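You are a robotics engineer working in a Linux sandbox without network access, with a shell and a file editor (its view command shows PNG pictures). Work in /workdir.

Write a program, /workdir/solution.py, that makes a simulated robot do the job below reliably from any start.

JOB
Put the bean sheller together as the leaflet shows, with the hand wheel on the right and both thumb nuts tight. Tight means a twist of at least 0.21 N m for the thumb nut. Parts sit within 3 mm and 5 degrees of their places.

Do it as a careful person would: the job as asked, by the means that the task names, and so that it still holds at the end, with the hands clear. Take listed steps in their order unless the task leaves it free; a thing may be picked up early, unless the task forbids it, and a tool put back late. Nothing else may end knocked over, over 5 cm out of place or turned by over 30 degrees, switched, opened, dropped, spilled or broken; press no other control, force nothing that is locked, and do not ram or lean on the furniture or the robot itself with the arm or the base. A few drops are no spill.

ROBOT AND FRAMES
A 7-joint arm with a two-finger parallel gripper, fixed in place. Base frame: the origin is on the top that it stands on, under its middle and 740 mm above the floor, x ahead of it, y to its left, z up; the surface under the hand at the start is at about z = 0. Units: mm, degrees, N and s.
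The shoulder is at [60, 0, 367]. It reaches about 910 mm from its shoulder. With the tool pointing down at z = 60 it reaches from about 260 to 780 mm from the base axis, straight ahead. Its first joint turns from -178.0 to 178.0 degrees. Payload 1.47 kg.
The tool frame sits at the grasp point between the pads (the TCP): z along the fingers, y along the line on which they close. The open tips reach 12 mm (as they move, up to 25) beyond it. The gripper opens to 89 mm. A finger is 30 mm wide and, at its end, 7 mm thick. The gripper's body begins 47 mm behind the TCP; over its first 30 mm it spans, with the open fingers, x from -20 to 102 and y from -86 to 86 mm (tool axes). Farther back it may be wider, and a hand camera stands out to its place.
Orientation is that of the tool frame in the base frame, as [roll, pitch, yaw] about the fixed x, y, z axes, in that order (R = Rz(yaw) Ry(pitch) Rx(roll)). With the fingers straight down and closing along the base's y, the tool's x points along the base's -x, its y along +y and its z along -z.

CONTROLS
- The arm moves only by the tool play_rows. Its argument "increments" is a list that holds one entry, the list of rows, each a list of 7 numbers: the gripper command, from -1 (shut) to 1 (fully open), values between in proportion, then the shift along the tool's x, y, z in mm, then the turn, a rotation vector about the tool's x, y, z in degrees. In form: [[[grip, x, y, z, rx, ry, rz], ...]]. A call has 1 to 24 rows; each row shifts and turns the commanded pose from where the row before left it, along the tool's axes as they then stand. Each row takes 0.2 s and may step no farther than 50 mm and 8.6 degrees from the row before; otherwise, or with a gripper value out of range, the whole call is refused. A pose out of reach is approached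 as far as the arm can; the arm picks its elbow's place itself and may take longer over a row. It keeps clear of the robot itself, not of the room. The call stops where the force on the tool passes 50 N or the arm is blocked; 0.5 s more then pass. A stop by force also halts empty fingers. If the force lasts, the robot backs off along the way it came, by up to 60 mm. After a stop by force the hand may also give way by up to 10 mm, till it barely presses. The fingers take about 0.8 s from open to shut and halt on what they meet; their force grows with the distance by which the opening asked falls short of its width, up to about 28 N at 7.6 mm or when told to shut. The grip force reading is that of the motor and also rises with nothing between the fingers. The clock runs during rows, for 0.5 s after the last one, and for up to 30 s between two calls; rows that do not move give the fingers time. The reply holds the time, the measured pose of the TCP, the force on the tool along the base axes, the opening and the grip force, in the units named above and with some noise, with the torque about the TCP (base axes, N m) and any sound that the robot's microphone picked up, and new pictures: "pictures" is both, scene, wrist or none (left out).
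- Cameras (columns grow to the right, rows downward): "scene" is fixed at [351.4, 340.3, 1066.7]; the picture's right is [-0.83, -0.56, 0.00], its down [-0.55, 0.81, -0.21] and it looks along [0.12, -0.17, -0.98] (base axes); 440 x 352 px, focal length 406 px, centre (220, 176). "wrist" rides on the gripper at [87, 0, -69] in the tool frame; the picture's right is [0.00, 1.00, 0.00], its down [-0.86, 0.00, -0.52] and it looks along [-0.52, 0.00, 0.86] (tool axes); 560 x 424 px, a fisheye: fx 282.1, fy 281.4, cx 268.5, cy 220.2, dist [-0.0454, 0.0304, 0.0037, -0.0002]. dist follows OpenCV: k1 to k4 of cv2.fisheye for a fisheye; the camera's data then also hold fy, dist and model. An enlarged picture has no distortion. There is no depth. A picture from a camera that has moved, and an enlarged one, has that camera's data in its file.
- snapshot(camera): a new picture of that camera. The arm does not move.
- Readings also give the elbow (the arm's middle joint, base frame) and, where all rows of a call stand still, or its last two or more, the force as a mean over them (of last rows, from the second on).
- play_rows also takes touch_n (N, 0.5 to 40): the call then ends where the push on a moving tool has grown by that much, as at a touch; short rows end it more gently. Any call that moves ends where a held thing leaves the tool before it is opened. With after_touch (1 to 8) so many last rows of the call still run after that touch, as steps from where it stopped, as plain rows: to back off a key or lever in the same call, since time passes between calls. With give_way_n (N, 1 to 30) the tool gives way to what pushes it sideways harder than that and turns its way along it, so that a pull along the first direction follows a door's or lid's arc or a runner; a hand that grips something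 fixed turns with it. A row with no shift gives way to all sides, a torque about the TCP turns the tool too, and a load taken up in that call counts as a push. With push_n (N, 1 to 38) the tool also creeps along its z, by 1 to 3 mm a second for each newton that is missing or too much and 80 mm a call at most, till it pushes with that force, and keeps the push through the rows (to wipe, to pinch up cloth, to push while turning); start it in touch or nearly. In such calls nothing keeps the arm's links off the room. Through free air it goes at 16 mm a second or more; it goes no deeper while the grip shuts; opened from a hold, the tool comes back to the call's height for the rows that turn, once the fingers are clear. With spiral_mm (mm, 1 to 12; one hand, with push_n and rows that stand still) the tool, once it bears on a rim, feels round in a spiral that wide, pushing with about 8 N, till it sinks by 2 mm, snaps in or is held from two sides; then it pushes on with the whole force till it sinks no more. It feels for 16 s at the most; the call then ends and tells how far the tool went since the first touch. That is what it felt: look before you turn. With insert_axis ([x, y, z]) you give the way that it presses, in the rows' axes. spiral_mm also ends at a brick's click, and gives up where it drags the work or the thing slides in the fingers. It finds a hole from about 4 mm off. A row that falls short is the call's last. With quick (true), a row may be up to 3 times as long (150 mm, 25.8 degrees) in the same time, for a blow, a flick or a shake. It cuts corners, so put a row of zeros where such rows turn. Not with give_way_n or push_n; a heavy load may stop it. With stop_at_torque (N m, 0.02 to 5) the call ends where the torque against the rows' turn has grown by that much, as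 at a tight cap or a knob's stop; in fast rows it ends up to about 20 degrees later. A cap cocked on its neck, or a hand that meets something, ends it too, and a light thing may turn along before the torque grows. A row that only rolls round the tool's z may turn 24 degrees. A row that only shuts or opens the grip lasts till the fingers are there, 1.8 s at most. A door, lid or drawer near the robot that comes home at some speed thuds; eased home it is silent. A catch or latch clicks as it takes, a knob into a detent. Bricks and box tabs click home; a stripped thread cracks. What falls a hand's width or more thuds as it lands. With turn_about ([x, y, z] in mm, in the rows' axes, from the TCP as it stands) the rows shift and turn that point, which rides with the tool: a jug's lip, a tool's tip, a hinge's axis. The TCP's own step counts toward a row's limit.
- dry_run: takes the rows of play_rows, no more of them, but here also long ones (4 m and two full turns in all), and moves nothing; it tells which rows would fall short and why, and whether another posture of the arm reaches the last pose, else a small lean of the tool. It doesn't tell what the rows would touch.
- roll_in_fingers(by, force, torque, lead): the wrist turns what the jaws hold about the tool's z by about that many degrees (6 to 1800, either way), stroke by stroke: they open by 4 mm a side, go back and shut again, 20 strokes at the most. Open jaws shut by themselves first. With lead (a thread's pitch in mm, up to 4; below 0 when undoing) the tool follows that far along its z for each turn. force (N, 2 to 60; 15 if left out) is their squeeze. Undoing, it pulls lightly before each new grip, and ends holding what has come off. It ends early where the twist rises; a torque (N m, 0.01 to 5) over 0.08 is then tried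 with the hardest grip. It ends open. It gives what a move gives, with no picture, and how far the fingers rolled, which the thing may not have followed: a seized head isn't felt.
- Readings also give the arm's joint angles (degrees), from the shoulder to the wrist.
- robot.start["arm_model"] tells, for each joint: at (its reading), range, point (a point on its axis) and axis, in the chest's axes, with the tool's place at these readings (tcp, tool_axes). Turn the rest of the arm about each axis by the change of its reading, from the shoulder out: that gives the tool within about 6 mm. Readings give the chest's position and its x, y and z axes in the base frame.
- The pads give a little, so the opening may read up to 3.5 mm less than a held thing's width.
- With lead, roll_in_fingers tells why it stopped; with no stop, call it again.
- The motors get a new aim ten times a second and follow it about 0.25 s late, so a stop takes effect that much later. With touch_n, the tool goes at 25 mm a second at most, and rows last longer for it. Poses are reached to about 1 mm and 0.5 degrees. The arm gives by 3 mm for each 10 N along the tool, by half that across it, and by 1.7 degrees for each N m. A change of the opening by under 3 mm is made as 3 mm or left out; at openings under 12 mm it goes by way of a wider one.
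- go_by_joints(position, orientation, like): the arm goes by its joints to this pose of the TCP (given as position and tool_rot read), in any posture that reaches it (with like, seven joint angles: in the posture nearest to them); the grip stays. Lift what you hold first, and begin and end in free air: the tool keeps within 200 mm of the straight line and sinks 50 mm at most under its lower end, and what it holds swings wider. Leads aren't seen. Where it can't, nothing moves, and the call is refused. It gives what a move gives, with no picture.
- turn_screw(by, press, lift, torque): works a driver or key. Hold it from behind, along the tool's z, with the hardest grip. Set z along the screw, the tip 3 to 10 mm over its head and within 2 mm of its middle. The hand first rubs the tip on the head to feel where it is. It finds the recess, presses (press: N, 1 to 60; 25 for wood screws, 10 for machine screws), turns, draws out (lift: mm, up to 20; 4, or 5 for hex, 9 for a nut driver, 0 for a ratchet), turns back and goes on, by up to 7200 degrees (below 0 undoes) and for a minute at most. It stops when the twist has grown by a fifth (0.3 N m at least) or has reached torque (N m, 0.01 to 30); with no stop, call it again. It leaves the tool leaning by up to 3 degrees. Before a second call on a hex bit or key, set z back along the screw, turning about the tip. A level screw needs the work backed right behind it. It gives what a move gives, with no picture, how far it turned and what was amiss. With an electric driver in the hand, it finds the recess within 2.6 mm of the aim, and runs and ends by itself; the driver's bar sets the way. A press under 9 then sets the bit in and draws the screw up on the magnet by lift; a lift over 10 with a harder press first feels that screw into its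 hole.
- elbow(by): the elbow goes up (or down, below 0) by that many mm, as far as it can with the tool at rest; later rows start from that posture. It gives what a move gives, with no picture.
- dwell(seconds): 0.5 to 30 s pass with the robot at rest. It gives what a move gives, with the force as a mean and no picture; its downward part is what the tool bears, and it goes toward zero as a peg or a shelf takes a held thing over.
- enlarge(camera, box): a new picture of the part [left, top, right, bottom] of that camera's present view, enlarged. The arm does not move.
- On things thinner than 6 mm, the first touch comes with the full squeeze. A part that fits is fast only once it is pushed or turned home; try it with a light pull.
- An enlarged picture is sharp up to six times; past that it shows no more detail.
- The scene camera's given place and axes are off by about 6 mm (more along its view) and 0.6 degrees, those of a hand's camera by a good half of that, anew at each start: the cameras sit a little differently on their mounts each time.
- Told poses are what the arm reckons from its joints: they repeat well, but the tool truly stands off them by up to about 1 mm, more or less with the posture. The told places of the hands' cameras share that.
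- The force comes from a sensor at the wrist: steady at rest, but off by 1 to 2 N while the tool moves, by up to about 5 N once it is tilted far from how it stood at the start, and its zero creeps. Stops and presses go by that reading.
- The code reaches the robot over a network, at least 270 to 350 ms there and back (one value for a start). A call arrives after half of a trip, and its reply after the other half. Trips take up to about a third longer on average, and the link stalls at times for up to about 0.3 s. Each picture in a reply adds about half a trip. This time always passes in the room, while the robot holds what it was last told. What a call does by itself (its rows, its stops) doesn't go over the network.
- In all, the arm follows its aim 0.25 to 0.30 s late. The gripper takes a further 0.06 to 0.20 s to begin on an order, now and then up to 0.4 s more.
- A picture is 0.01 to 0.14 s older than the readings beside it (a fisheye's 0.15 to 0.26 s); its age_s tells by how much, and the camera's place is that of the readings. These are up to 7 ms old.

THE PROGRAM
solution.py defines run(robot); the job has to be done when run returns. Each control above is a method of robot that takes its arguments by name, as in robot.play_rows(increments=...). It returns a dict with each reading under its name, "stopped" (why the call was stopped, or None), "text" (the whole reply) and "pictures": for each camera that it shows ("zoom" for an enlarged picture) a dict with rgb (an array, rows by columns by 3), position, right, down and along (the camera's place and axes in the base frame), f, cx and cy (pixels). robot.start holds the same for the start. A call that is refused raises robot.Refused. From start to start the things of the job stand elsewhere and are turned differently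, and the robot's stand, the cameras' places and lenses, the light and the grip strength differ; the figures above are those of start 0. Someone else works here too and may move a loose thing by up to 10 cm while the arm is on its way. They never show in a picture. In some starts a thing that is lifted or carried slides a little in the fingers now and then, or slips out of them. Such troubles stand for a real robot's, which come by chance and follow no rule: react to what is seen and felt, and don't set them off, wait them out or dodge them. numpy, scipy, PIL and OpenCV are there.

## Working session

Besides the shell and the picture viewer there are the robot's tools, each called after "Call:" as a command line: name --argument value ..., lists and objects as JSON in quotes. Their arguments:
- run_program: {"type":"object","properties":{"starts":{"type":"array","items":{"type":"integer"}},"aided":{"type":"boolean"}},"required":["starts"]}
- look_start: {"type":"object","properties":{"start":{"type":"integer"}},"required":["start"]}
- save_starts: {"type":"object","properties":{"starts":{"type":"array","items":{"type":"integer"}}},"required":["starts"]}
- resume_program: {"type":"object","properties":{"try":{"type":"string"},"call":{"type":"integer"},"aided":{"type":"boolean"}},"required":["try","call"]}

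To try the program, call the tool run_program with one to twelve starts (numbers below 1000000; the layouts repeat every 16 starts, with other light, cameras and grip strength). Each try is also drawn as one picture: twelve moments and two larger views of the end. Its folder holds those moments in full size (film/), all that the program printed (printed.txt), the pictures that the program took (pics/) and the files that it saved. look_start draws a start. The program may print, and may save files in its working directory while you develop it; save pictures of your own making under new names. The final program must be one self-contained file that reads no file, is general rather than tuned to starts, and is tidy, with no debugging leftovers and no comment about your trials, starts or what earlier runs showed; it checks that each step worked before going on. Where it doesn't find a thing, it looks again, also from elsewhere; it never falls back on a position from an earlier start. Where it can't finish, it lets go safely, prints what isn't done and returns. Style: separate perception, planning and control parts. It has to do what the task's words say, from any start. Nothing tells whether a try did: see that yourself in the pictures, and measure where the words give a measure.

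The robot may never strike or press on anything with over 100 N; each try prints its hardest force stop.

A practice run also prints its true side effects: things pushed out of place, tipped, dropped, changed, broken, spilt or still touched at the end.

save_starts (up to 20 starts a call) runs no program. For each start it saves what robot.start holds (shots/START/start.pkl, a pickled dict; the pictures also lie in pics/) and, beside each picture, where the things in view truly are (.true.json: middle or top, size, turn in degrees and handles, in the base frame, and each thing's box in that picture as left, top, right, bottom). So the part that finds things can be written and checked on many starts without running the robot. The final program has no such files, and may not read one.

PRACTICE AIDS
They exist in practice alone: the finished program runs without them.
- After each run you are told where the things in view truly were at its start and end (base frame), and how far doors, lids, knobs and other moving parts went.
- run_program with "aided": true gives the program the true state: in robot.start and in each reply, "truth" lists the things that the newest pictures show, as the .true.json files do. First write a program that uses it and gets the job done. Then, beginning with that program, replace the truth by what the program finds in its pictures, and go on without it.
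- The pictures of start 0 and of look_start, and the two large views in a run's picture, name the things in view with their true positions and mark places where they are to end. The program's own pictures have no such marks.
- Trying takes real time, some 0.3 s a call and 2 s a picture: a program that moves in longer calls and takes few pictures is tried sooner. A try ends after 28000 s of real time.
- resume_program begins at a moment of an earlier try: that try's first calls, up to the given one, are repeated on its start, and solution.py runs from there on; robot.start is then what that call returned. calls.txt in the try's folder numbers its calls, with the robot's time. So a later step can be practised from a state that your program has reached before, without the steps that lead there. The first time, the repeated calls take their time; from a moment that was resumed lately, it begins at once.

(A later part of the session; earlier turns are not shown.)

```bash
cd /workdir && cat src/00_head.py src/10_shapes.py src/15_parts.py
```

```text
"""Assemble the bean sheller.

The file has five parts: geometry, the parts' shapes, perception, planning and
control; the job itself comes last. Units are mm, degrees and N, and a pose is
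a 4 x 4 matrix in the base frame unless a name says otherwise.
"""
import itertools
from contextlib import suppress
from dataclasses import dataclass, field, replace
from functools import cached_property, lru_cache

import cv2
import numpy as np
from scipy.spatial import ConvexHull
from scipy.spatial.transform import Rotation


# --------------------------------------------------------------------------
# Geometry
# --------------------------------------------------------------------------

X, Y, Z = np.eye(3)


def pose(position=(0, 0, 0), rotation=None):
    matrix = np.eye(4)
    matrix[:3, 3] = position
    if rotation is not None:
        matrix[:3, :3] = rotation
    return matrix


def shift(x=0.0, y=0.0, z=0.0):
    return pose((x, y, z))


def turn(axis, degrees):
    """The pose that turns about a unit axis through the origin."""
    return pose(rotation=cv2.Rodrigues(np.radians(degrees) * np.asarray(axis, float))[0])


def twist(vector):
    """The pose for a small shift (mm) and rotation vector (radians)."""
    return pose(vector[:3], cv2.Rodrigues(np.array(vector[3:], float))[0])


def inverse(matrix):
    return pose(-matrix[:3, :3].T @ matrix[:3, 3], matrix[:3, :3].T)


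def carry(matrix, points):
    return np.asarray(points, float) @ matrix[:3, :3].T + matrix[:3, 3]


def unit(vectors):
    return vectors / np.maximum(np.linalg.norm(vectors, axis=-1, keepdims=True), 1e-9)


def rotation_vector(matrix):
    return Rotation.from_matrix(matrix[:3, :3]).as_rotvec()


def angle_between(a, b):
    return float(np.degrees(np.arccos(np.clip(unit(a) @ unit(b), -1, 1))))


def heading(vector):
    return float(np.degrees(np.arctan2(vector[1], vector[0])))


def wrap(degrees):
    return (degrees + 180) % 360 - 180


def blend(start, end, share):
    """The pose that lies the given share of the way from start to end."""
    swing = rotation_vector(inverse(start) @ end) * share
    return pose(start[:3, 3] + (end[:3, 3] - start[:3, 3]) * share,
                start[:3, :3] @ cv2.Rodrigues(swing)[0])


def box(x, y, z):
    return np.array(list(itertools.product(x, y, z)), float)


def prism(x, outline):
    """An outline in the y-z plane drawn out along x."""
    return np.array([(a, b, c) for a in x for b, c in outline], float)


def lathe(profile, axis, sides=32):
    """A round body about the x or z axis from (place along the axis, radius) pairs."""
    angles = np.arange(sides) * 2 * np.pi / sides
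    points = np.array([(radius * np.cos(a), radius * np.sin(a), along)
                       for along, radius in profile for a in angles])
    return points[:, [2, 0, 1]] if axis == "x" else points


def circle(centre, radius):
    return lathe([(0, radius)], "z", 20) + centre


def surface_points(pieces, spacing):
    """Points strewn over the faces of convex pieces, their corners among them."""
    points = []
    for corners in pieces:
        for triangle in corners[ConvexHull(corners).simplices]:
            count = int(np.linalg.norm(triangle - np.roll(triangle, 1, 0), axis=1).max() / spacing) + 1
            shares = np.array([(i, j, count - i - j) for i in range(count + 1) for j in range(count + 1 - i)])
            points.append(shares @ triangle / count)
    points = np.vstack(points)
    _, distinct = np.unique(np.round(points / spacing).astype(int), axis=0, return_index=True)
    return np.vstack([points[distinct]] + list(pieces))


class Shape:
    """A union of convex pieces, each of one colour, with lines drawn on it."""

    def __init__(self, pieces, marks=()):
        self.pieces = [corners for _, corners in pieces]
        self.colours = [colour for colour, _ in pieces]
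        self.corners = np.vstack(self.pieces + list(marks))
        self.low, self.high = self.corners.min(0), self.corners.max(0)
        self.middle = (self.low + self.high) / 2
        self.radius = float(np.linalg.norm(self.corners - self.middle, axis=1).max())
        planes, self.first_plane, edges, normals, base = [], [], [], [], 0
        for corners in self.pieces:
            hull = ConvexHull(corners)
            self.first_plane.append(len(planes))
            _, distinct = np.unique(hull.equations.round(4) + 0.0, axis=0, return_index=True)
            planes.extend(hull.equations[distinct])
            for face, neighbours in enumerate(hull.neighbors):
                for corner, other in enumerate(neighbours):
                    sides = hull.equations[[face, other], :3]
                    if face < other and sides[0] @ sides[1] < 0.9999:
                        edges.append(base + np.delete(hull.simplices[face], corner))
                        normals.append(sides)
            base += len(corners)
        self.drawn = np.arange(len(edges) + sum(map(len, marks))) >= len(edges)
        for loop in marks:
            edges.extend(base + np.array([i, (i + 1) % len(loop)]) for i in range(len(loop)))
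            normals.extend([(Z, Z)] * len(loop))
            base += len(loop)
        self.planes, self.edges, self.edge_normals = map(np.array, (planes, edges, normals))
        self.sharp = np.einsum("ij,ij->i", *self.edge_normals.transpose(1, 0, 2)) < 0.8

    @cached_property
    def skin(self):
        return surface_points(self.pieces, 6)

    @cached_property
    def wires(self):
        """Points along the lines between each piece's corners, for a lens that bends them."""
        shares = np.linspace(0, 1, 7)[:, None, None, None]
        return [corners if len(corners) > 16 else (corners * shares + corners[:, None] * (1 - shares)).reshape(-1, 3)
                for corners in self.pieces]

    def lowest(self, place):
        return float(carry(place, self.corners)[:, 2].min())

    def cast(self, origin, rays):
        """How far along each ray the shape is met (inf for a miss), and the normal there."""
        slope = rays @ self.planes[:, :3].T
        height = self.planes[:, :3] @ origin + self.planes[:, 3]
        reach = -height / np.where(np.abs(slope) < 1e-12, 1e-12, slope)
        entries = np.where(slope < 0, reach, -np.inf)
        enter = np.maximum.reduceat(entries, self.first_plane, axis=1)
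        leave = np.minimum.reduceat(np.where(slope < 0, np.inf, reach), self.first_plane, axis=1)
        depth = np.where((enter < leave) & (enter > 0), enter, np.inf).min(1)
        return depth, self.planes[np.abs(entries - np.nan_to_num(depth, posinf=0)[:, None]).argmin(1), :3]

    def distance(self, points):
        """A lower bound of each point's distance from the shape; below 0 inside."""
        heights = points @ self.planes[:, :3].T + self.planes[:, 3]
        return np.maximum.reduceat(heights, self.first_plane, axis=1).min(1)


# --------------------------------------------------------------------------
# The shapes of the parts and of the robot
# --------------------------------------------------------------------------

# In the frame's own axes x runs along the rollers to the hand wheel, y to the back.
BASE_TOP, SOCKET_FLOOR, SLOT_FLOOR, POST_TOP, NUT_FLOOR, STUD_TOP = 13.1, 14.0, 43.8, 101.2, 113.0, 125.0
POST_X, SLOT_Y, STUD_Y, SOCKET_Y = 60.5, 10.2, 30.0, -30.1
BEARING_HEIGHT, SHAFT_HEIGHT = 28.0, 19.0
GUARD_TOP, GUARD_HOLE_Y = 13.7, 17.1


def frame_shape():
    pieces = [("green", box((-95, 95), (-60, 60), (0, BASE_TOP)))]
    for side in (-1, 1):
        x = (side * POST_X - 4.9, side * POST_X + 4.9)
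        pieces.append(("green", box(x, (SLOT_Y - 25.1, SLOT_Y + 25.1), (BASE_TOP, SLOT_FLOOR))))
        for way in (-1, 1):
            post = [(12.5, SLOT_FLOOR), (25.1, SLOT_FLOOR), (25.1, POST_TOP), (14.5, POST_TOP), (12.5, POST_TOP - 3)]
            pieces.append(("green", prism(x, [(SLOT_Y + way * y, z) for y, z in post])))
        stud = lathe([(POST_TOP, 3), (STUD_TOP - 1, 3), (STUD_TOP, 2)], "z", 12)
        pieces.append(("steel", stud + (side * POST_X, STUD_Y, 0)))
        pieces.append(("green", box((side * 29, side * 34), (SOCKET_Y - 17, SOCKET_Y + 17), (BASE_TOP, 26.6))))
        pieces.append(("green", box((-29, 29), (SOCKET_Y + side * 12, SOCKET_Y + side * 17), (BASE_TOP, 26.6))))
    label = box((-89.9, -43.3), (-52.3, -36.2), (BASE_TOP,))[[0, 1, 3, 2]]
    return Shape(pieces, [label])


def bearing_shape():
    pieces = []
    for x, wide, foot in (((-9.55, -5.6), 17.1, 12.5), ((5.6, 9.55), 17.1, 12.5), ((-5.6, 5.6), 12.05, 11.7)):
        pieces.append(("brass", prism(x, [(-foot, 0), (foot, 0), (wide, 14), (-wide, 14)])))
        for way in (-1, 1):
            ear = [(5.5, 14), (wide, 14), (wide, BEARING_HEIGHT), (7, BEARING_HEIGHT), (5.5, BEARING_HEIGHT - 2)]
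            pieces.append(("brass", prism(x, [(way * y, z) for y, z in ear])))
    return Shape(pieces)


def roller_shape(colour, wheel):
    pieces = [("steel", lathe([(-72, 5), (74 if wheel else 72, 5)], "x", 12)),
              (colour, lathe([(-50, 11.6), (-48, 13.55), (48, 13.55), (50, 11.6)], "x", 24))]
    if wheel:
        pieces.append(("black", lathe([(74, 29.5), (76.4, 31.9), (85.6, 31.9), (88, 29.5)], "x")))
    return Shape(pieces)


def chute_shape():
    pieces = [box((-28, 28), (-11.1, 11.1), (0, 13.6)), box((-19.7, 19.7), (-6.1, 6.1), (13.6, 58)),
              box((-30.1, 30.1), (-22.1, 22.1), (58, 61))]
    pieces += [box((side * 26.2, side * 30.1), (-22.1, 22.1), (61, 73)) for side in (-1, 1)]
    return Shape([("grey", piece) for piece in pieces])


def guard_shape():
    pieces = [box((-72, 72), (-27.5, 27.5), (7, GUARD_TOP)), box((-27.6, 27.6), (-9.6, 4.6), (GUARD_TOP, 36))]
    pieces += [box((side * 50.8, side * 70), (-26, 26), (0, 7)) for side in (-1, 1)]
    holes = [circle((side * POST_X, GUARD_HOLE_Y, GUARD_TOP), 3.7) for side in (-1, 1)]
    return Shape([("green", piece) for piece in pieces], holes)


def nut_shape():
    return Shape([("black", lathe([(5.8, 13.95), (18, 13.95)], "z")), ("black", lathe([(0, 8), (5.8, 8)], "z", 20))],
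                 [circle((0, 0, 18), 3.4)])


def rest_shape():
    pieces = [box((-70, 70), (-62, 62), (0, 4))]
    for side in (-1, 1):
        x = (side * 53, side * 63)
        pieces.append(box(x, (-54, 54), (4, 31)))
        pieces += [box(x, (y - 3, y + 3), (31, 39)) for y in (-45.5, -26.5, 26.5, 45.5)]
    return Shape([("brown", piece) for piece in pieces])


def leaflet_shape():
    return Shape([("white", prism((-210, 210), [(-96.5, 2), (-94, 0), (57, 263), (54.5, 265)])),
                  ("white", box((-210, 210), (-96.5, 96.5), (0, 3)))])


def tip_reach(opening):
    """How far the finger tips stand beyond the TCP; the linkage swings them forward as they close."""
    return float(np.sqrt(54.7 ** 2 - (opening / 2 - 7.5) ** 2) - 29.2)


def finger_pieces(opening):
    half, tip = opening / 2, tip_reach(opening)
    link = [(half + 6, tip - 42), (half + 16, tip - 38), (half + 36, tip - 58), (min(half + 52, 87), tip - 70),
            (min(half + 52, 87), tip - 82), (50, -92), (12, -47)]
    pieces = []
    for side in (-1, 1):
        pieces += [box((-15.5, 15.5), (side * half, side * (half + 7)), (tip - 42, tip)),
                   box((-8.5, 8.5), (side * (half + 7), side * (half + 13.5)), (tip - 45, tip - 9)),
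                   prism((-15, 15), [(side * y, z) for y, z in link])]
    return pieces


@lru_cache(maxsize=None)
def hand_shape(opening):
    return Shape([("black", piece) for piece in finger_pieces(opening) + [HAND_BODY]])


HAND_BODY = np.vstack([box((-22, 22), (-51, 51), (-47,)), box((-37, 37), (-51, 51), (-130, -150))])
HAND_FITTINGS = [box((-59, -30), (-19, 19), (-122, -82)), box((72, 114), (-20, 20), (-106, -62)),
                 np.vstack([box((30,), (-8, 8), (-136, -112)), box((80,), (-8, 8), (-106, -84))]),
                 lathe([(-290, 48), (-150, 48)], "z", 12)]
STAND = Shape([("black", box((-139, 139), (-137, 214), (68, 101))),
               ("grey", lathe([(0, 125), (68, 125)], "z", 16)),
               ("black", lathe([(101, 48), (1100, 48)], "z", 12) + (-100, 165, 0))])
ARM_BASE = Shape([("white", lathe([(101, 68), (430, 68)], "z", 16) + (60, 0, 0))])


# --------------------------------------------------------------------------
# The parts: how they lie, how they can be held and where they belong
# --------------------------------------------------------------------------

@dataclass(eq=False)
class Grip:
    """The tool's pose in a part's frame. Only a grip that `fits` serves to build the part in."""
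    tool: np.ndarray
    width: float
    cost: float
    fits: bool

    @property
    def opening(self):
        return self.width + 14


def grips_about(centre, closing, width, depths, leans=(-60, -45, -30, -20, -10, 0, 10, 20, 30, 45, 60), cost=0.0, fits=True):
    """Grips that close along one axis, from above or leaning, with the tips this far past the centre."""
    down = unit(closing * closing[2] - Z) if abs(closing[2]) < 0.99 else X
    upright = pose(rotation=np.array([np.cross(closing, down), closing, down]).T)
    return [Grip(pose(centre) @ upright @ turn(Y, lean) @ turn(Z, flip) @ shift(z=depth - tip_reach(width)),
                 width, cost + 0.6 * rank, fits)
            for rank, depth in enumerate(depths) for lean in leans for flip in (0, 180)]


def grips_round(centre, closing, width, depths=(4, -1)):
    """Grips from all round one axis, to stand a fallen part up."""
    return grips_about(centre, closing, width, depths, range(-180, 180, 15), cost=1.5, fits=False)


@dataclass(eq=False)
class Kind:
    name: str
    shape: Shape
    colour: str
    grips: list = field(default_factory=list)
    alike: list = field(default_factory=lambda: [np.eye(4)])
    fallen: list = field(default_factory=list)
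    upright: np.ndarray = field(default_factory=lambda: np.eye(4))

    def lying(self, attitude):
        """The pose on the table, with its middle over the origin, for a rotation of the shape."""
        middle = carry(attitude, self.shape.middle)
        return shift(-middle[0], -middle[1], -self.shape.lowest(attitude)) @ attitude


def roller_kind(name, colour, wheel):
    grips = []
    for roll, x in itertools.product((0, -20, 20, -40, 40), (18, 0, -18)):
        off_balance = abs(x - 18 * wheel) / 18
        grips += grips_about((x, 0, 0), turn(X, roll)[:3, 1], 27.1, (7, 2), cost=1.5 * off_balance)
    ends = (0,) if wheel else (0, 180)
    alike = [turn(X, roll) @ turn(Z, end) for end in ends for roll in (0, -20, 20, -40, 40)]
    return Kind(name, roller_shape(colour, wheel), colour, grips, alike, upright=turn(Y, -8.4 * wheel))


END_FOR_END = [np.eye(4), turn(Z, 180)]
FRAME = Kind("frame", frame_shape(), "green")
REST = Kind("roller rest", rest_shape(), "brown", alike=END_FOR_END)
LEAFLET = Kind("leaflet", leaflet_shape(), "white")
BEARING = Kind("bearing", bearing_shape(), "brass",
               grips_about((0, 0, 20), X, 19.1, (4, 0)) + grips_round((0, 0, 15), X, 19.1)
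               + grips_round((0, 0, 17), Y, 34.2),
               END_FOR_END, [turn(Y, 90), turn(X, 90), turn(X, 180)])
DRIVE_ROLLER = roller_kind("drive roller", "black", wheel=True)
PRESSURE_ROLLER = roller_kind("pressure roller", "cream", wheel=False)
CHUTE = Kind("chute", chute_shape(), "grey",
             grips_about((0, 0, 66), X, 60.2, (7,)) + grips_round((0, 0, 64), X, 60.2)
             + grips_round((0, 0, 34), X, 39.4) + grips_round((0, 0, 34), Y, 12.2),
             END_FOR_END, [turn(X, 79.3), turn(Y, 87.9), turn(X, 180)])
GUARD = Kind("guard", guard_shape(), "green",
             grips_about((0, -2.5, 27), Y, 13.9, (9, 3, -1))
             + grips_about((0, -2.5, 27), X, 55.8, (9, 3, -1), cost=0.5))
NUT = Kind("thumb nut", nut_shape(), "black",
           [replace(grip, fits=grip.fits and abs(grip.tool[2, 2]) > 0.999)
            for yaw in range(0, 180, 30)
            for grip in grips_about((0, 0, 12), turn(Z, yaw)[:3, 0], 27.9, (5, -1), range(-135, 136, 15))],
           [turn(Z, yaw) for yaw in range(0, 360, 30)], [turn(X, 180), turn(X, 90)])


@dataclass(eq=False)
class Seat:
    """Where a part belongs in the frame, and heights over that: where it starts to enter, under which it
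    has surely entered, and to which the hand must be able to bring it."""
    name: str
    kind: Kind
    place: np.ndarray
    entry: float
    entered: float = 2.0
    release: float = 0.0


def bearing_seats(name, floor):
    entry = POST_TOP - floor
    return [Seat(f"{side} {name} bearing", BEARING, shift(x, SLOT_Y, floor), entry, entry - 14, entry - 19)
            for side, x in (("left", -POST_X), ("right", POST_X))]


def roller_seat(kind, floor):
    return Seat(kind.name, kind, shift(0, SLOT_Y, floor + SHAFT_HEIGHT), 23.0, 3.0)


UPPER_FLOOR = SLOT_FLOOR + BEARING_HEIGHT
SEATS = [*bearing_seats("lower", SLOT_FLOOR), roller_seat(DRIVE_ROLLER, SLOT_FLOOR),
         *bearing_seats("upper", UPPER_FLOOR), roller_seat(PRESSURE_ROLLER, UPPER_FLOOR),
         Seat("chute", CHUTE, shift(0, SOCKET_Y, SOCKET_FLOOR), 13.0),
         Seat("guard", GUARD, shift(0, STUD_Y - GUARD_HOLE_Y, POST_TOP), STUD_TOP - POST_TOP),
         *[Seat(f"{side} thumb nut", NUT, shift(x, STUD_Y, NUT_FLOOR), STUD_TOP - NUT_FLOOR, 9.0)
           for side, x in (("left", -POST_X), ("right", POST_X))]]


@dataclass(eq=False)
class Thing:
    kind: Kind
    place: np.ndarray

    @property
    def middle(self):
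        return carry(self.place, self.kind.shape.middle)

    @property
    def body(self):
        return self.kind.shape, self.place


@dataclass
class Load:
    """A part in the fingers, with its pose in the tool's frame."""
    kind: Kind
    place: np.ndarray
    grip: Grip


@dataclass
class World:
    """What is known: loose things, built-in parts, other clutter, the table, the walls and what the hand holds."""
    things: list = field(default_factory=list)
    built: dict = field(default_factory=dict)
    clutter: list = field(default_factory=list)
    table_edges: list = field(default_factory=list)
    walls: list = field(default_factory=list)
    load: Load = None

    def of_kind(self, kind):
        return [thing for thing in self.things if thing.kind is kind]

    @property
    def frame(self):
        return self.of_kind(FRAME)[0]

    def built_bodies(self, without=None):
        return [(seat.kind.shape, self.frame.place @ place) for seat, place in self.built.items() if seat is not without]

    def bodies(self, without=None):
        """Shapes and poses of all things and built-in parts, but for one thing or the part in one seat."""
        return [thing.body for thing in self.things if thing is not without] + self.built_bodies(without)
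```

```bash
cd /workdir && cat src/20_vision.py src/22_fit.py src/24_chart.py
```

```text
# --------------------------------------------------------------------------
# Perception: pictures and edge fitting
# --------------------------------------------------------------------------

class Camera:
    """A camera's lens and told pose; `mount` corrects the latter."""

    def __init__(self, picture, mount=None):
        axes = np.array([picture["right"], picture["down"], picture["along"]], float).T
        self.told = pose(picture["position"], Rotation.from_matrix(axes).as_matrix())
        self.mount = np.eye(4) if mount is None else mount
        self.focal = np.array([picture["f"], picture.get("fy", picture["f"])], float)
        self.centre = np.array([picture["cx"], picture["cy"]], float) - 0.5
        self.fisheye = picture["dist"] if picture.get("model") == "fisheye" else None
        self.size = np.array(picture["rgb"].shape[1::-1])

    @property
    def camera(self):
        return self.told @ self.mount

    def _bend(self, angle):
        return angle * (1 + sum(k * angle ** (2 * i + 2) for i, k in enumerate(self.fisheye)))

    def project(self, points):
        local = carry(inverse(self.camera), points)
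        if self.fisheye is None:
            flat = local[..., :2] / np.maximum(local[..., 2:], 1e-3)
        else:
            off_axis = np.maximum(np.linalg.norm(local[..., :2], axis=-1, keepdims=True), 1e-9)
            flat = local[..., :2] / off_axis * self._bend(np.arctan2(off_axis, local[..., 2:]))
        return flat * self.focal + self.centre

    def rays(self, pixels):
        flat = (np.asarray(pixels, float) - self.centre) / self.focal
        if self.fisheye is None:
            local = unit(np.concatenate([flat, np.ones_like(flat[..., :1])], -1))
        else:
            angles = np.linspace(0, 1.6, 400)
            angle = np.interp(np.linalg.norm(flat, axis=-1, keepdims=True), self._bend(angles), angles)
            local = np.concatenate([unit(flat) * np.sin(angle), np.cos(angle)], -1)
        return local @ self.camera[:3, :3].T

    def on_level(self, pixels, height):
        """Where the pixels' rays meet the level plane at that height."""
        eye, rays = self.camera[:3, 3], self.rays(pixels)
        return eye + rays * ((height - eye[2]) / np.minimum(rays[..., 2:], -1e-3))

    def shows(self, pixels, border=0):
        return ((pixels >= border) & (pixels <= self.size - 1 - border)).all(-1)

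    def pixels_per_mm(self, point):
        return self.focal[0] / np.linalg.norm(point - self.camera[:3, 3])


class View(Camera):
    """A picture with its camera, and the (shape, pose) pairs of the hand that block the view."""

    def __init__(self, picture, mount=None, hidden_by=()):
        super().__init__(picture, mount)
        self.rgb = picture["rgb"]
        self.hidden_by = list(hidden_by)
        self.smooth = cv2.GaussianBlur(self.rgb.astype(np.float32), (0, 0), 0.9)
        self.edge_fields = {}

    def sample(self, pixels, image=None):
        pixels = pixels.astype(np.float32)
        return cv2.remap(self.smooth if image is None else image, pixels[..., 0], pixels[..., 1],
                         cv2.INTER_LINEAR, borderMode=cv2.BORDER_REPLICATE)

    @cached_property
    def outside(self):
        """The pixels beyond the rim of the fisheye's round picture."""
        rows, columns = np.indices(self.rgb.shape[:2])
        return (np.hypot(columns - self.centre[0], rows - self.centre[1]) > 1.03 * self.focal[0]) & (self.fisheye is not None)

    def edge_field(self, slack):
        slack = 1.5 * 1.4 ** max(round(np.log(slack / 1.5) / np.log(1.4)), 0)
        if slack not in self.edge_fields:
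            self.edge_fields[slack] = EdgeField(self, slack)
        return self.edge_fields[slack]


def depth_along(bodies, eye, rays):
    """The nearest hit of each ray on any of the (shape, pose) pairs."""
    depth = np.full(len(rays), np.inf)
    for shape, place in bodies:
        towards = carry(place, shape.middle) - eye
        near = np.linalg.norm(np.cross(rays, towards), axis=1) < shape.radius
        if near.any():
            hits, _ = shape.cast(carry(inverse(place), eye), rays[near] @ place[:3, :3])
            depth[near] = np.minimum(depth[near], hits)
    return depth


@dataclass
class Outline:
    """Points on the edges that a shape should show in a view, in the shape's frame."""
    points: np.ndarray
    tangents: np.ndarray
    contour: np.ndarray
    edge: np.ndarray
    share: np.ndarray


def outline(shape, place, view, others=(), spacing=7.0):
    eye = carry(inverse(place), view.camera[:3, 3])
    start, end = shape.corners[shape.edges[:, 0]], shape.corners[shape.edges[:, 1]]
    facing = np.einsum("ijk,ik->ij", shape.edge_normals, eye - start) > 0
    wanted = (facing[:, 0] != facing[:, 1]) | (facing.all(1) & (shape.sharp | shape.drawn))
    lengths = np.linalg.norm(np.cross(end - start, unit(start - eye)), axis=1) * wanted
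    scale = view.pixels_per_mm(carry(place, shape.middle))
    ends = np.cumsum(lengths)
    marks = np.arange(0.37, ends[-1], max(spacing / scale, ends[-1] / 1500))
    edge = np.searchsorted(ends, marks)
    share = 1 - (ends[edge] - marks) / lengths[edge]
    points = start[edge] + (end - start)[edge] * share[:, None]
    tangents = unit(end - start)[edge]
    keep = view.shows(view.project(carry(place, points)), 4)
    points, tangents, edge, share = points[keep], tangents[keep], edge[keep], share[keep]

    distance = np.linalg.norm(points - eye, axis=1)
    across = unit(np.cross(tangents, points - eye)) * 0.08
    left, left_normal = shape.cast(eye, unit(points + across - eye))
    right, right_normal = shape.cast(eye, unit(points - across - eye))
    with np.errstate(invalid="ignore"):
        step = np.abs(left - right) > 2.0
    crease = np.einsum("ij,ij->i", left_normal, right_normal) < 0.8
    keep = (np.maximum(left, right) > distance - 0.4) & (step | crease | shape.drawn[edge])
    covered = depth_along(list(others) + view.hidden_by, view.camera[:3, 3],
                          unit(points - eye) @ place[:3, :3].T)
    keep &= covered > distance - 0.5
    contour = np.isinf(np.maximum(left, right))
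    return Outline(points[keep], tangents[keep], contour[keep], edge[keep], share[keep])


class EdgeMatch:
    """The picture's edges that lie near an outline, searched across each of its points."""
    KEPT = 3
    LEAST_CONTRAST = 0.011

    def __init__(self, view, lines, place, reach):
        self.view, self.lines = view, lines
        points = carry(place, lines.points)
        self.origin = view.project(points)
        along = unit(view.project(points + 0.1 * lines.tangents @ place[:3, :3].T) - self.origin)
        self.normal = along[:, ::-1] * (1, -1)
        steps = np.arange(-np.ceil(reach) - 2, np.ceil(reach) + 2.1)
        grid = self.origin[:, None] + self.normal[:, None] * steps[:, None]
        profile = sum(view.sample(grid + along[:, None] * slide) for slide in (-3, -1.5, 0, 1.5, 3)) / 5
        slope = np.linalg.norm(profile[:, 2:] - profile[:, :-2], axis=2) / 2
        level = np.linalg.norm(profile[:, 1:-1], axis=2)[:, 1:-1] + 60
        before, here, after = slope[:, :-2], slope[:, 1:-1], slope[:, 2:]
        contrast = np.where((here >= before) & (here > after), here / level, 0)
        offsets = steps[2:-2] + 0.5 * (before - after) / np.minimum(before - 2 * here + after, -1e-6)
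        best = np.argsort(-contrast, axis=1)[:, :self.KEPT]
        self.offsets = np.take_along_axis(offsets, best, 1)
        contrast = np.take_along_axis(contrast, best, 1)
        self.strength = np.where(contrast > self.LEAST_CONTRAST,
                                 np.minimum(contrast / 0.04, 1) * np.sqrt(contrast / (contrast[:, :1] + 1e-9)), 0)

    def residuals(self, place, spread):
        """Each point's miss in pixels and its weight; spread is the miss still expected."""
        moved = np.einsum("ij,ij->i", self.view.project(carry(place, self.lines.points)) - self.origin,
                          self.normal)
        misses = self.offsets - moved[:, None]
        weights = self.strength * np.exp(-0.5 * (misses / spread) ** 2)
        pick = weights.argmax(1)[:, None]
        return np.take_along_axis(misses, pick, 1)[:, 0], np.take_along_axis(weights, pick, 1)[:, 0]

    def gradient(self, place):
        """How each point's pixel moves across its edge per mm that it shifts in the base frame."""
        points = carry(place, self.lines.points)
        here = self.view.project(points)
        return np.stack([np.einsum("ij,ij->i", self.view.project(points + 0.01 * axis) - here, self.normal)
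                         for axis in np.eye(3)], 1) / 0.01


class EdgeField:
    """How well each place of a picture suits an edge of each direction, within `slack` pixels."""
    DIRECTIONS = 8

    def __init__(self, view, slack):
        self.view = view
        self.shrink = min(1.0, 1.5 / slack)
        small = cv2.resize(view.smooth, None, fx=self.shrink, fy=self.shrink, interpolation=cv2.INTER_AREA)
        level = np.linalg.norm(small, axis=2) + 60
        along_x, along_y = (cv2.Sobel(small, -1, *order) / 8 for order in ((1, 0), (0, 1)))
        whole = (along_x ** 2 + along_y ** 2).sum(2) + 1e-6
        maps = []
        for angle in np.arange(self.DIRECTIONS) * np.pi / self.DIRECTIONS:
            power = ((np.cos(angle) * along_x + np.sin(angle) * along_y) ** 2).sum(2)
            contrast = np.sqrt(power) / level
            suits = (contrast ** 2 / (contrast ** 2 + 0.025 ** 2) * (power / whole) ** 3).astype(np.float32)
            maps.append(cv2.GaussianBlur(suits, (0, 0), 0.6 * slack * self.shrink))
        self.maps = np.array(maps)

    def scores(self, lines, places):
        """The mean suit of an outline at each of several poses that differ little."""
        points = np.einsum("pij,nj->pni", places[:, :3, :3], lines.points) + places[:, None, :3, 3]
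        pixels = self.view.project(points)
        middle = len(places) // 2
        along = self.view.project(points[middle] + 0.1 * lines.tangents @ places[middle, :3, :3].T) - pixels[middle]
        direction = np.round(np.arctan2(along[:, 0], -along[:, 1]) / np.pi * self.DIRECTIONS).astype(int)
        cells = np.clip(((pixels + 0.5) * self.shrink).astype(int), 0, np.array(self.maps.shape[:0:-1]) - 1)
        return self.maps[direction % self.DIRECTIONS, cells[..., 1], cells[..., 0]].mean(1)


# --------------------------------------------------------------------------
# Perception: the pose of a known shape
# --------------------------------------------------------------------------

@dataclass
class Leeway:
    """How far a pose may be off, along and about given axes; their z is the normal of its plane of play."""
    shifts: tuple
    turns: tuple
    axes: np.ndarray = field(default_factory=lambda: np.eye(3))

    def stiffness(self):
        both = np.kron(np.eye(2), self.axes)
        return both @ np.diag(np.r_[self.shifts, np.radians(self.turns)] ** -2.0) @ both.T


ON_TABLE = Leeway((5, 5, 0.3), (0.1, 0.1, 5))
ANYHOW = Leeway((5, 5, 5), (3, 3, 3))


@dataclass
class Fit:
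    """A fitted pose, the share of its edges that the pictures bear out, and what they tell of it."""
    place: np.ndarray
    support: float = 0.0
    information: np.ndarray = None


def nudged(place, pivot, step):
    return pose(pivot) @ twist(step) @ pose(-pivot) @ place


def offset_between(start, end, pivot):
    change = end @ inverse(start)
    return np.r_[carry(change, pivot) - pivot, rotation_vector(change)]


def search(shape, place, view, others, reach, swing, axes=np.eye(3)):
    """The pose within reach (mm) and swing (degrees) in a plane whose outline suits the picture best."""
    pivot = carry(place, shape.middle)
    scale = view.pixels_per_mm(pivot)
    while True:
        step = reach / 6
        lines = outline(shape, place, view, others, spacing=max(6, shape.radius * scale / 18))
        if len(lines.points) < 10:
            return place
        count = int(min(np.radians(swing) * 0.7 * shape.radius / step + 0.9, 10))
        turned = np.array([nudged(place, pivot, np.r_[0, 0, 0, axes[:, 2] * np.radians(swing) * i / max(count, 1)])
                           for i in range(-count, count + 1)])
        shifts = box(range(-6, 7), range(-6, 7), (0,)) * step
        places = np.repeat(turned, len(shifts), 0)
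        places[:, :3, 3] += np.tile(shifts @ axes.T, (len(turned), 1))
        place = places[view.edge_field(step * scale).scores(lines, places).argmax()]
        if step < 1 or step * scale < 2:
            return place
        reach, swing = 1.5 * step, 1.5 * swing / max(count, 1)


def refine(shape, start, views, others, leeway, guess=None):
    """Pull a shape's outline on to the edges in the views, against the leeway about the guess."""
    guess = start if guess is None else guess
    place, pivot, stiffness = start, carry(guess, shape.middle), leeway.stiffness()
    for slack in (1.4, 0.7, 0.4):
        matches = []
        for view in views:
            lines, scale = outline(shape, place, view, others), view.pixels_per_mm(pivot)
            if len(lines.points) >= 10:
                matches.append((EdgeMatch(view, lines, place, 1.5 * slack * scale + 2), scale))
        if not matches:
            return Fit(start)
        for _ in range(4):
            information, pull, borne_out = np.zeros((6, 6)), np.zeros(6), []
            for match, scale in matches:
                misses, weights = match.residuals(place, max(0.7 * slack * scale, 1.0))
                borne_out.append(weights)
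                gradient = match.gradient(place)
                rows = np.c_[gradient, np.cross(carry(place, match.lines.points) - pivot, gradient)]
                weights = weights / max(0.2 * scale, 0.7) ** 2 / max(len(weights) / 100, 2)
                information += rows.T @ (rows * weights[:, None])
                pull += rows.T @ (weights * misses)
            pull -= stiffness @ offset_between(guess, place, pivot)
            place = nudged(place, pivot, np.linalg.solve(information + stiffness, pull))
    return Fit(place, float(np.concatenate(borne_out).mean()), information)


def calibrate(shape, place, views):
    """The camera's true seat on the hand, and the pose of a thing on the table seen from several sides."""
    mount = np.eye(4)
    posture_error = np.linalg.inv(Leeway((0.4, 0.4, 0.4), (0.06, 0.06, 0.06)).stiffness())
    for reach in (9, 2):
        pivot = carry(place, shape.middle)
        information, pull = np.zeros((12, 12)), np.zeros(12)
        information[:6, :6] = Leeway((4, 4, 4), (0.4, 0.4, 0.4)).stiffness()
        pull[:6] = -information[:6, :6] @ offset_between(np.eye(4), mount, np.zeros(3))
        information[6:, 6:] = Leeway((20, 20, 0.01), (0.01, 0.01, 20)).stiffness()
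        for view in views:
            view.mount = mount
            fit = refine(shape, search(shape, place, view, (), reach, 2), [view], (), ANYHOW)
            if fit.support < 0.3:
                continue
            weight = np.linalg.inv(np.linalg.inv(fit.information + ANYHOW.stiffness()) + posture_error)
            axes, arm = view.camera[:3, :3], pivot - view.camera[:3, 3]
            rows = np.c_[np.block([[axes, np.cross(axes.T, arm).T], [np.zeros((3, 3)), axes]]), -np.eye(6)]
            information += rows.T @ weight @ rows
            pull -= rows.T @ weight @ offset_between(place, fit.place, pivot)
        step = np.linalg.solve(information, pull)
        mount, place = mount @ twist(step[:6]), nudged(place, pivot, step[6:])
    return mount, place


# --------------------------------------------------------------------------
# Perception: colours, and a chart of the table from many pictures
# --------------------------------------------------------------------------

WOOD, GREEN, BRASS, BROWN, BLACK, PALE, OTHER, UNSEEN = range(8)
LABELS = {"green": GREEN, "brass": BRASS, "brown": BROWN, "black": BLACK,
          "grey": PALE, "cream": PALE, "white": PALE, "steel": PALE}


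def hues(rgb):
    """Red and blue against green, in logarithms, which shade does not change and a colour cast only shifts."""
    logs = np.log(rgb + 6.0)
    return logs[..., [0, 2]] - logs[..., [1]]


class Palette:
    """Sorts pixels into the job's materials by how their hue differs from the table's."""
    HUES = {WOOD: (0, 0), GREEN: (-0.68, 0.12), BRASS: (0.13, -0.48), BROWN: (0.13, -0.08), PALE: (-0.14, 0.25)}
    SCALE = np.array([1, 0.45])

    def __init__(self, views):
        ring = np.vstack([circle(SHOULDER * X, radius) for radius in range(220, 420, 8)])
        ring = ring[ring[:, 0] > 100]
        seen = [hues(view.sample(pixels[view.shows(pixels, 10)][None]))[0]
                for view in views if view.shows(pixels := view.project(ring), 10).any()]
        seen = np.vstack(seen)
        alike = np.linalg.norm((seen[::7, None] - seen) * self.SCALE, axis=2) < 0.03
        self.table = np.median(seen[alike[alike.sum(1).argmax()]], axis=0)

    def labels(self, view, others=()):
        hue = (hues(view.smooth) - self.table) * self.SCALE
        misses = np.linalg.norm(hue[..., None, :] - np.array(list(self.HUES.values())) * self.SCALE, axis=-1)
        labels = np.array(list(self.HUES), np.uint8)[misses.argmin(-1)]
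        labels[misses.min(-1) > 0.3] = OTHER
        light = view.smooth.mean(-1)
        usual = np.percentile(light[labels == WOOD] if (labels == WOOD).mean() > 0.05 else light, 60)
        labels[(labels == PALE) & (light < 0.47 * usual)] = BLACK
        labels[(labels == WOOD) & (light < 0.25 * usual)] = BLACK
        glare = (labels == PALE) & (view.smooth[..., 0] > 232) & (hue[..., 1] < 0.085)
        labels[glare | view.outside | silhouette(view.hidden_by + list(others), view, 4)] = UNSEEN
        return labels


def silhouette(bodies, camera, grown=0, colour=None):
    """The pixels that (shape, pose) pairs cover, or only their pieces of one colour."""
    mask = np.zeros(camera.size[::-1], np.uint8)
    for shape, place in bodies:
        for piece, its_colour in zip(shape.pieces if camera.fisheye is None else shape.wires, shape.colours):
            points = carry(place, piece)
            points = points[carry(inverse(camera.camera), points)[:, 2] > 5]
            if len(points) > 2 and colour in (None, its_colour):
                pixels = np.clip(camera.project(points), -5000, 5000)
                cv2.fillConvexPoly(mask, cv2.convexHull(np.round(pixels * 8).astype(np.int32)), 1, shift=3)
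    return cv2.dilate(mask, np.ones((2 * grown + 1,) * 2)) > 0


def best_match(evidence, inside, rim):
    """Where a mask has most evidence inside it and least on a rim round it: the contrast and the mask's corner."""
    ring = (cv2.dilate(inside.astype(np.uint8), np.ones((2 * rim + 1,) * 2)) > 0) & ~inside
    template = (inside / inside.sum() - ring / ring.sum()).astype(np.float32)
    _, contrast, _, corner = cv2.minMaxLoc(cv2.matchTemplate(evidence.astype(np.float32), template, cv2.TM_CCORR))
    return contrast, np.array(corner)


class Chart:
    """The table as a grid of cells, with what each wide picture shows on and over them."""
    CELL = 4.0
    LEVELS = (0, 9, 18, 28, 40, 55)
    TALLEST = 280

    def __init__(self, views, palette):
        self.views = views
        self.labels = [palette.labels(view, [(STAND, np.eye(4)), (ARM_BASE, np.eye(4))]) for view in views]
        self.claimed = [np.zeros(labels.shape, bool) for labels in self.labels]
        xs, ys = np.meshgrid(np.arange(-500, 1100, self.CELL), np.arange(-1000, 1000, self.CELL))
        self.cells = np.stack([xs, ys, 0 * xs], -1)
        self.sights = {level: self._sights(self.cells + level * Z) for level in self.LEVELS}
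        self.bare = self._read(self.labels, self.sights[0]) == WOOD
        self.edges = self._table_edges()
        self.on_table = np.all([self.cells @ normal > offset + 8 for normal, offset in self.edges], axis=0)

    def _sights(self, points):
        """For each view, the index of each point's pixel; that of the dark corner for points that it shows badly."""
        sights = []
        for view in self.views:
            pixels, way = np.round(view.project(points)).astype(np.int32), points - view.camera[:3, 3]
            shown = view.shows(pixels) & (np.linalg.norm(way[..., :2], axis=-1) < -2 * way[..., 2])
            sights.append(np.where(shown, pixels[..., 1] * view.size[0] + pixels[..., 0], 0))
        return sights

    @staticmethod
    def _read(images, sights):
        return np.array([image.ravel()[sight] for image, sight in zip(images, sights)])

    def _table_edges(self):
        """The sides of the rectangle round the bare table, each as (inward normal, offset)."""
        wood = cv2.morphologyEx(self.bare.any(0).astype(np.uint8), cv2.MORPH_OPEN, np.ones((5, 5)))
        _, patches, sizes, _ = cv2.connectedComponentsWithStats(wood)
        points = self.cells[patches == 1 + sizes[1:, cv2.CC_STAT_AREA].argmax()]
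        angle = cv2.minAreaRect(points[:, :2].astype(np.float32))[2]
        normals = [turn(Z, angle + quarter)[:3, 0] for quarter in (0, 90, 180, 270)]
        return [(normal, (points @ normal).min()) for normal in normals]

    def claim(self, thing):
        """Put the pixels of a recognised thing down to it, so that they count for nothing else."""
        for view, labels, claimed in zip(self.views, self.labels, self.claimed):
            covered = silhouette([thing.body], view, 4)
            claimed |= covered
            own = LABELS[thing.kind.colour] == labels
            labels[covered & (own | (thing.kind is LEAFLET))] = UNSEEN

    def spots(self, kind):
        """Places where the pictures agree on a patch of this kind's colour and of about its size."""
        agreed = []
        for level in self.LEVELS[1:]:
            seen = self._read(self.labels, self.sights[level])
            votes = (seen == LABELS[kind.colour]).sum(0)
            agreed.append((votes >= 2) & (votes >= 0.6 * (seen != UNSEEN).sum(0)) & self.on_table)
        patch = cv2.morphologyEx(np.any(agreed, axis=0).astype(np.uint8), cv2.MORPH_OPEN, np.ones((2, 2)))
        count, patches = cv2.connectedComponents(cv2.morphologyEx(patch, cv2.MORPH_CLOSE, np.ones((3, 3))))
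        length, width, _ = kind.shape.high - kind.shape.low
        found = [self.cells[patches == number] for number in range(1, count)]
        return [(cells.mean(0), len(cells) * self.CELL ** 2 / (length * width)) for cells in found
                if 0.12 < len(cells) * self.CELL ** 2 / (length * width) < 12]

    def leaflet(self):
        """The pose of a leaflet that is not yet claimed, from the patch of table that it hides, or None."""
        seen = self._read(self.labels, self.sights[0])
        known = self.on_table & (seen != UNSEEN).any(0)
        evidence = np.where(self.bare.any(0), 0, np.where(known, 1, 0.4))
        half, best = 64, (0.55, None)
        nearby = self.cells[:2 * half + 1, :2 * half + 1] - self.cells[half, half]
        for (normal, offset), skew in itertools.product(self.edges, range(-12, 13, 3)):
            facing = turn(Z, heading(normal) + 90 + skew)
            inside = (np.abs(nearby @ facing[:3, :2]) < LEAFLET.shape.high[:2]).all(-1)
            contrast, (column, row) = best_match(np.pad(evidence, half, constant_values=0.4), inside, 3)
            if contrast > best[0] and self.cells[row, column] @ normal - offset < 300:
                best = contrast, pose(self.cells[row, column]) @ facing
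        if best[1] is None:
            return None
        return refine(LEAFLET.shape, best[1], self.views, (), Leeway((8, 8, 0.3), (0.1, 0.1, 2))).place

    def clutter(self):
        """Blocks, as (shape, pose) pairs, that stand for all on the table that is not claimed."""
        seen = self._read(self.labels, self.sights[0])
        hidden = (seen != WOOD) & (seen != UNSEEN) & ~self._read(self.claimed, self.sights[0])
        taken = (hidden.sum(0) >= 2) & ~self.bare.any(0) & self.on_table
        feet = self.cells[cv2.morphologyEx(taken.astype(np.uint8), cv2.MORPH_OPEN, np.ones((3, 3))) > 0]
        levels = np.arange(20, self.TALLEST + 1, 20)
        clear = (self._read(self.labels, self._sights(feet[:, None] + levels[:, None] * Z)) == WOOD).any(0)
        heights = np.where(clear.any(1), levels[clear.argmax(1)], self.TALLEST)
        tiles, tile_of = np.unique(feet // 32, axis=0, return_inverse=True)
        blocks = []
        for members in (tile_of.ravel() == tile for tile in range(len(tiles))):
            low, high = feet[members].min(0) - self.CELL, feet[members].max(0) + self.CELL
            corners = box((low[0], high[0]), (low[1], high[1]), (0, heights[members].max()))
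            blocks.append((Shape([("grey", corners)]), np.eye(4)))
        return blocks
```

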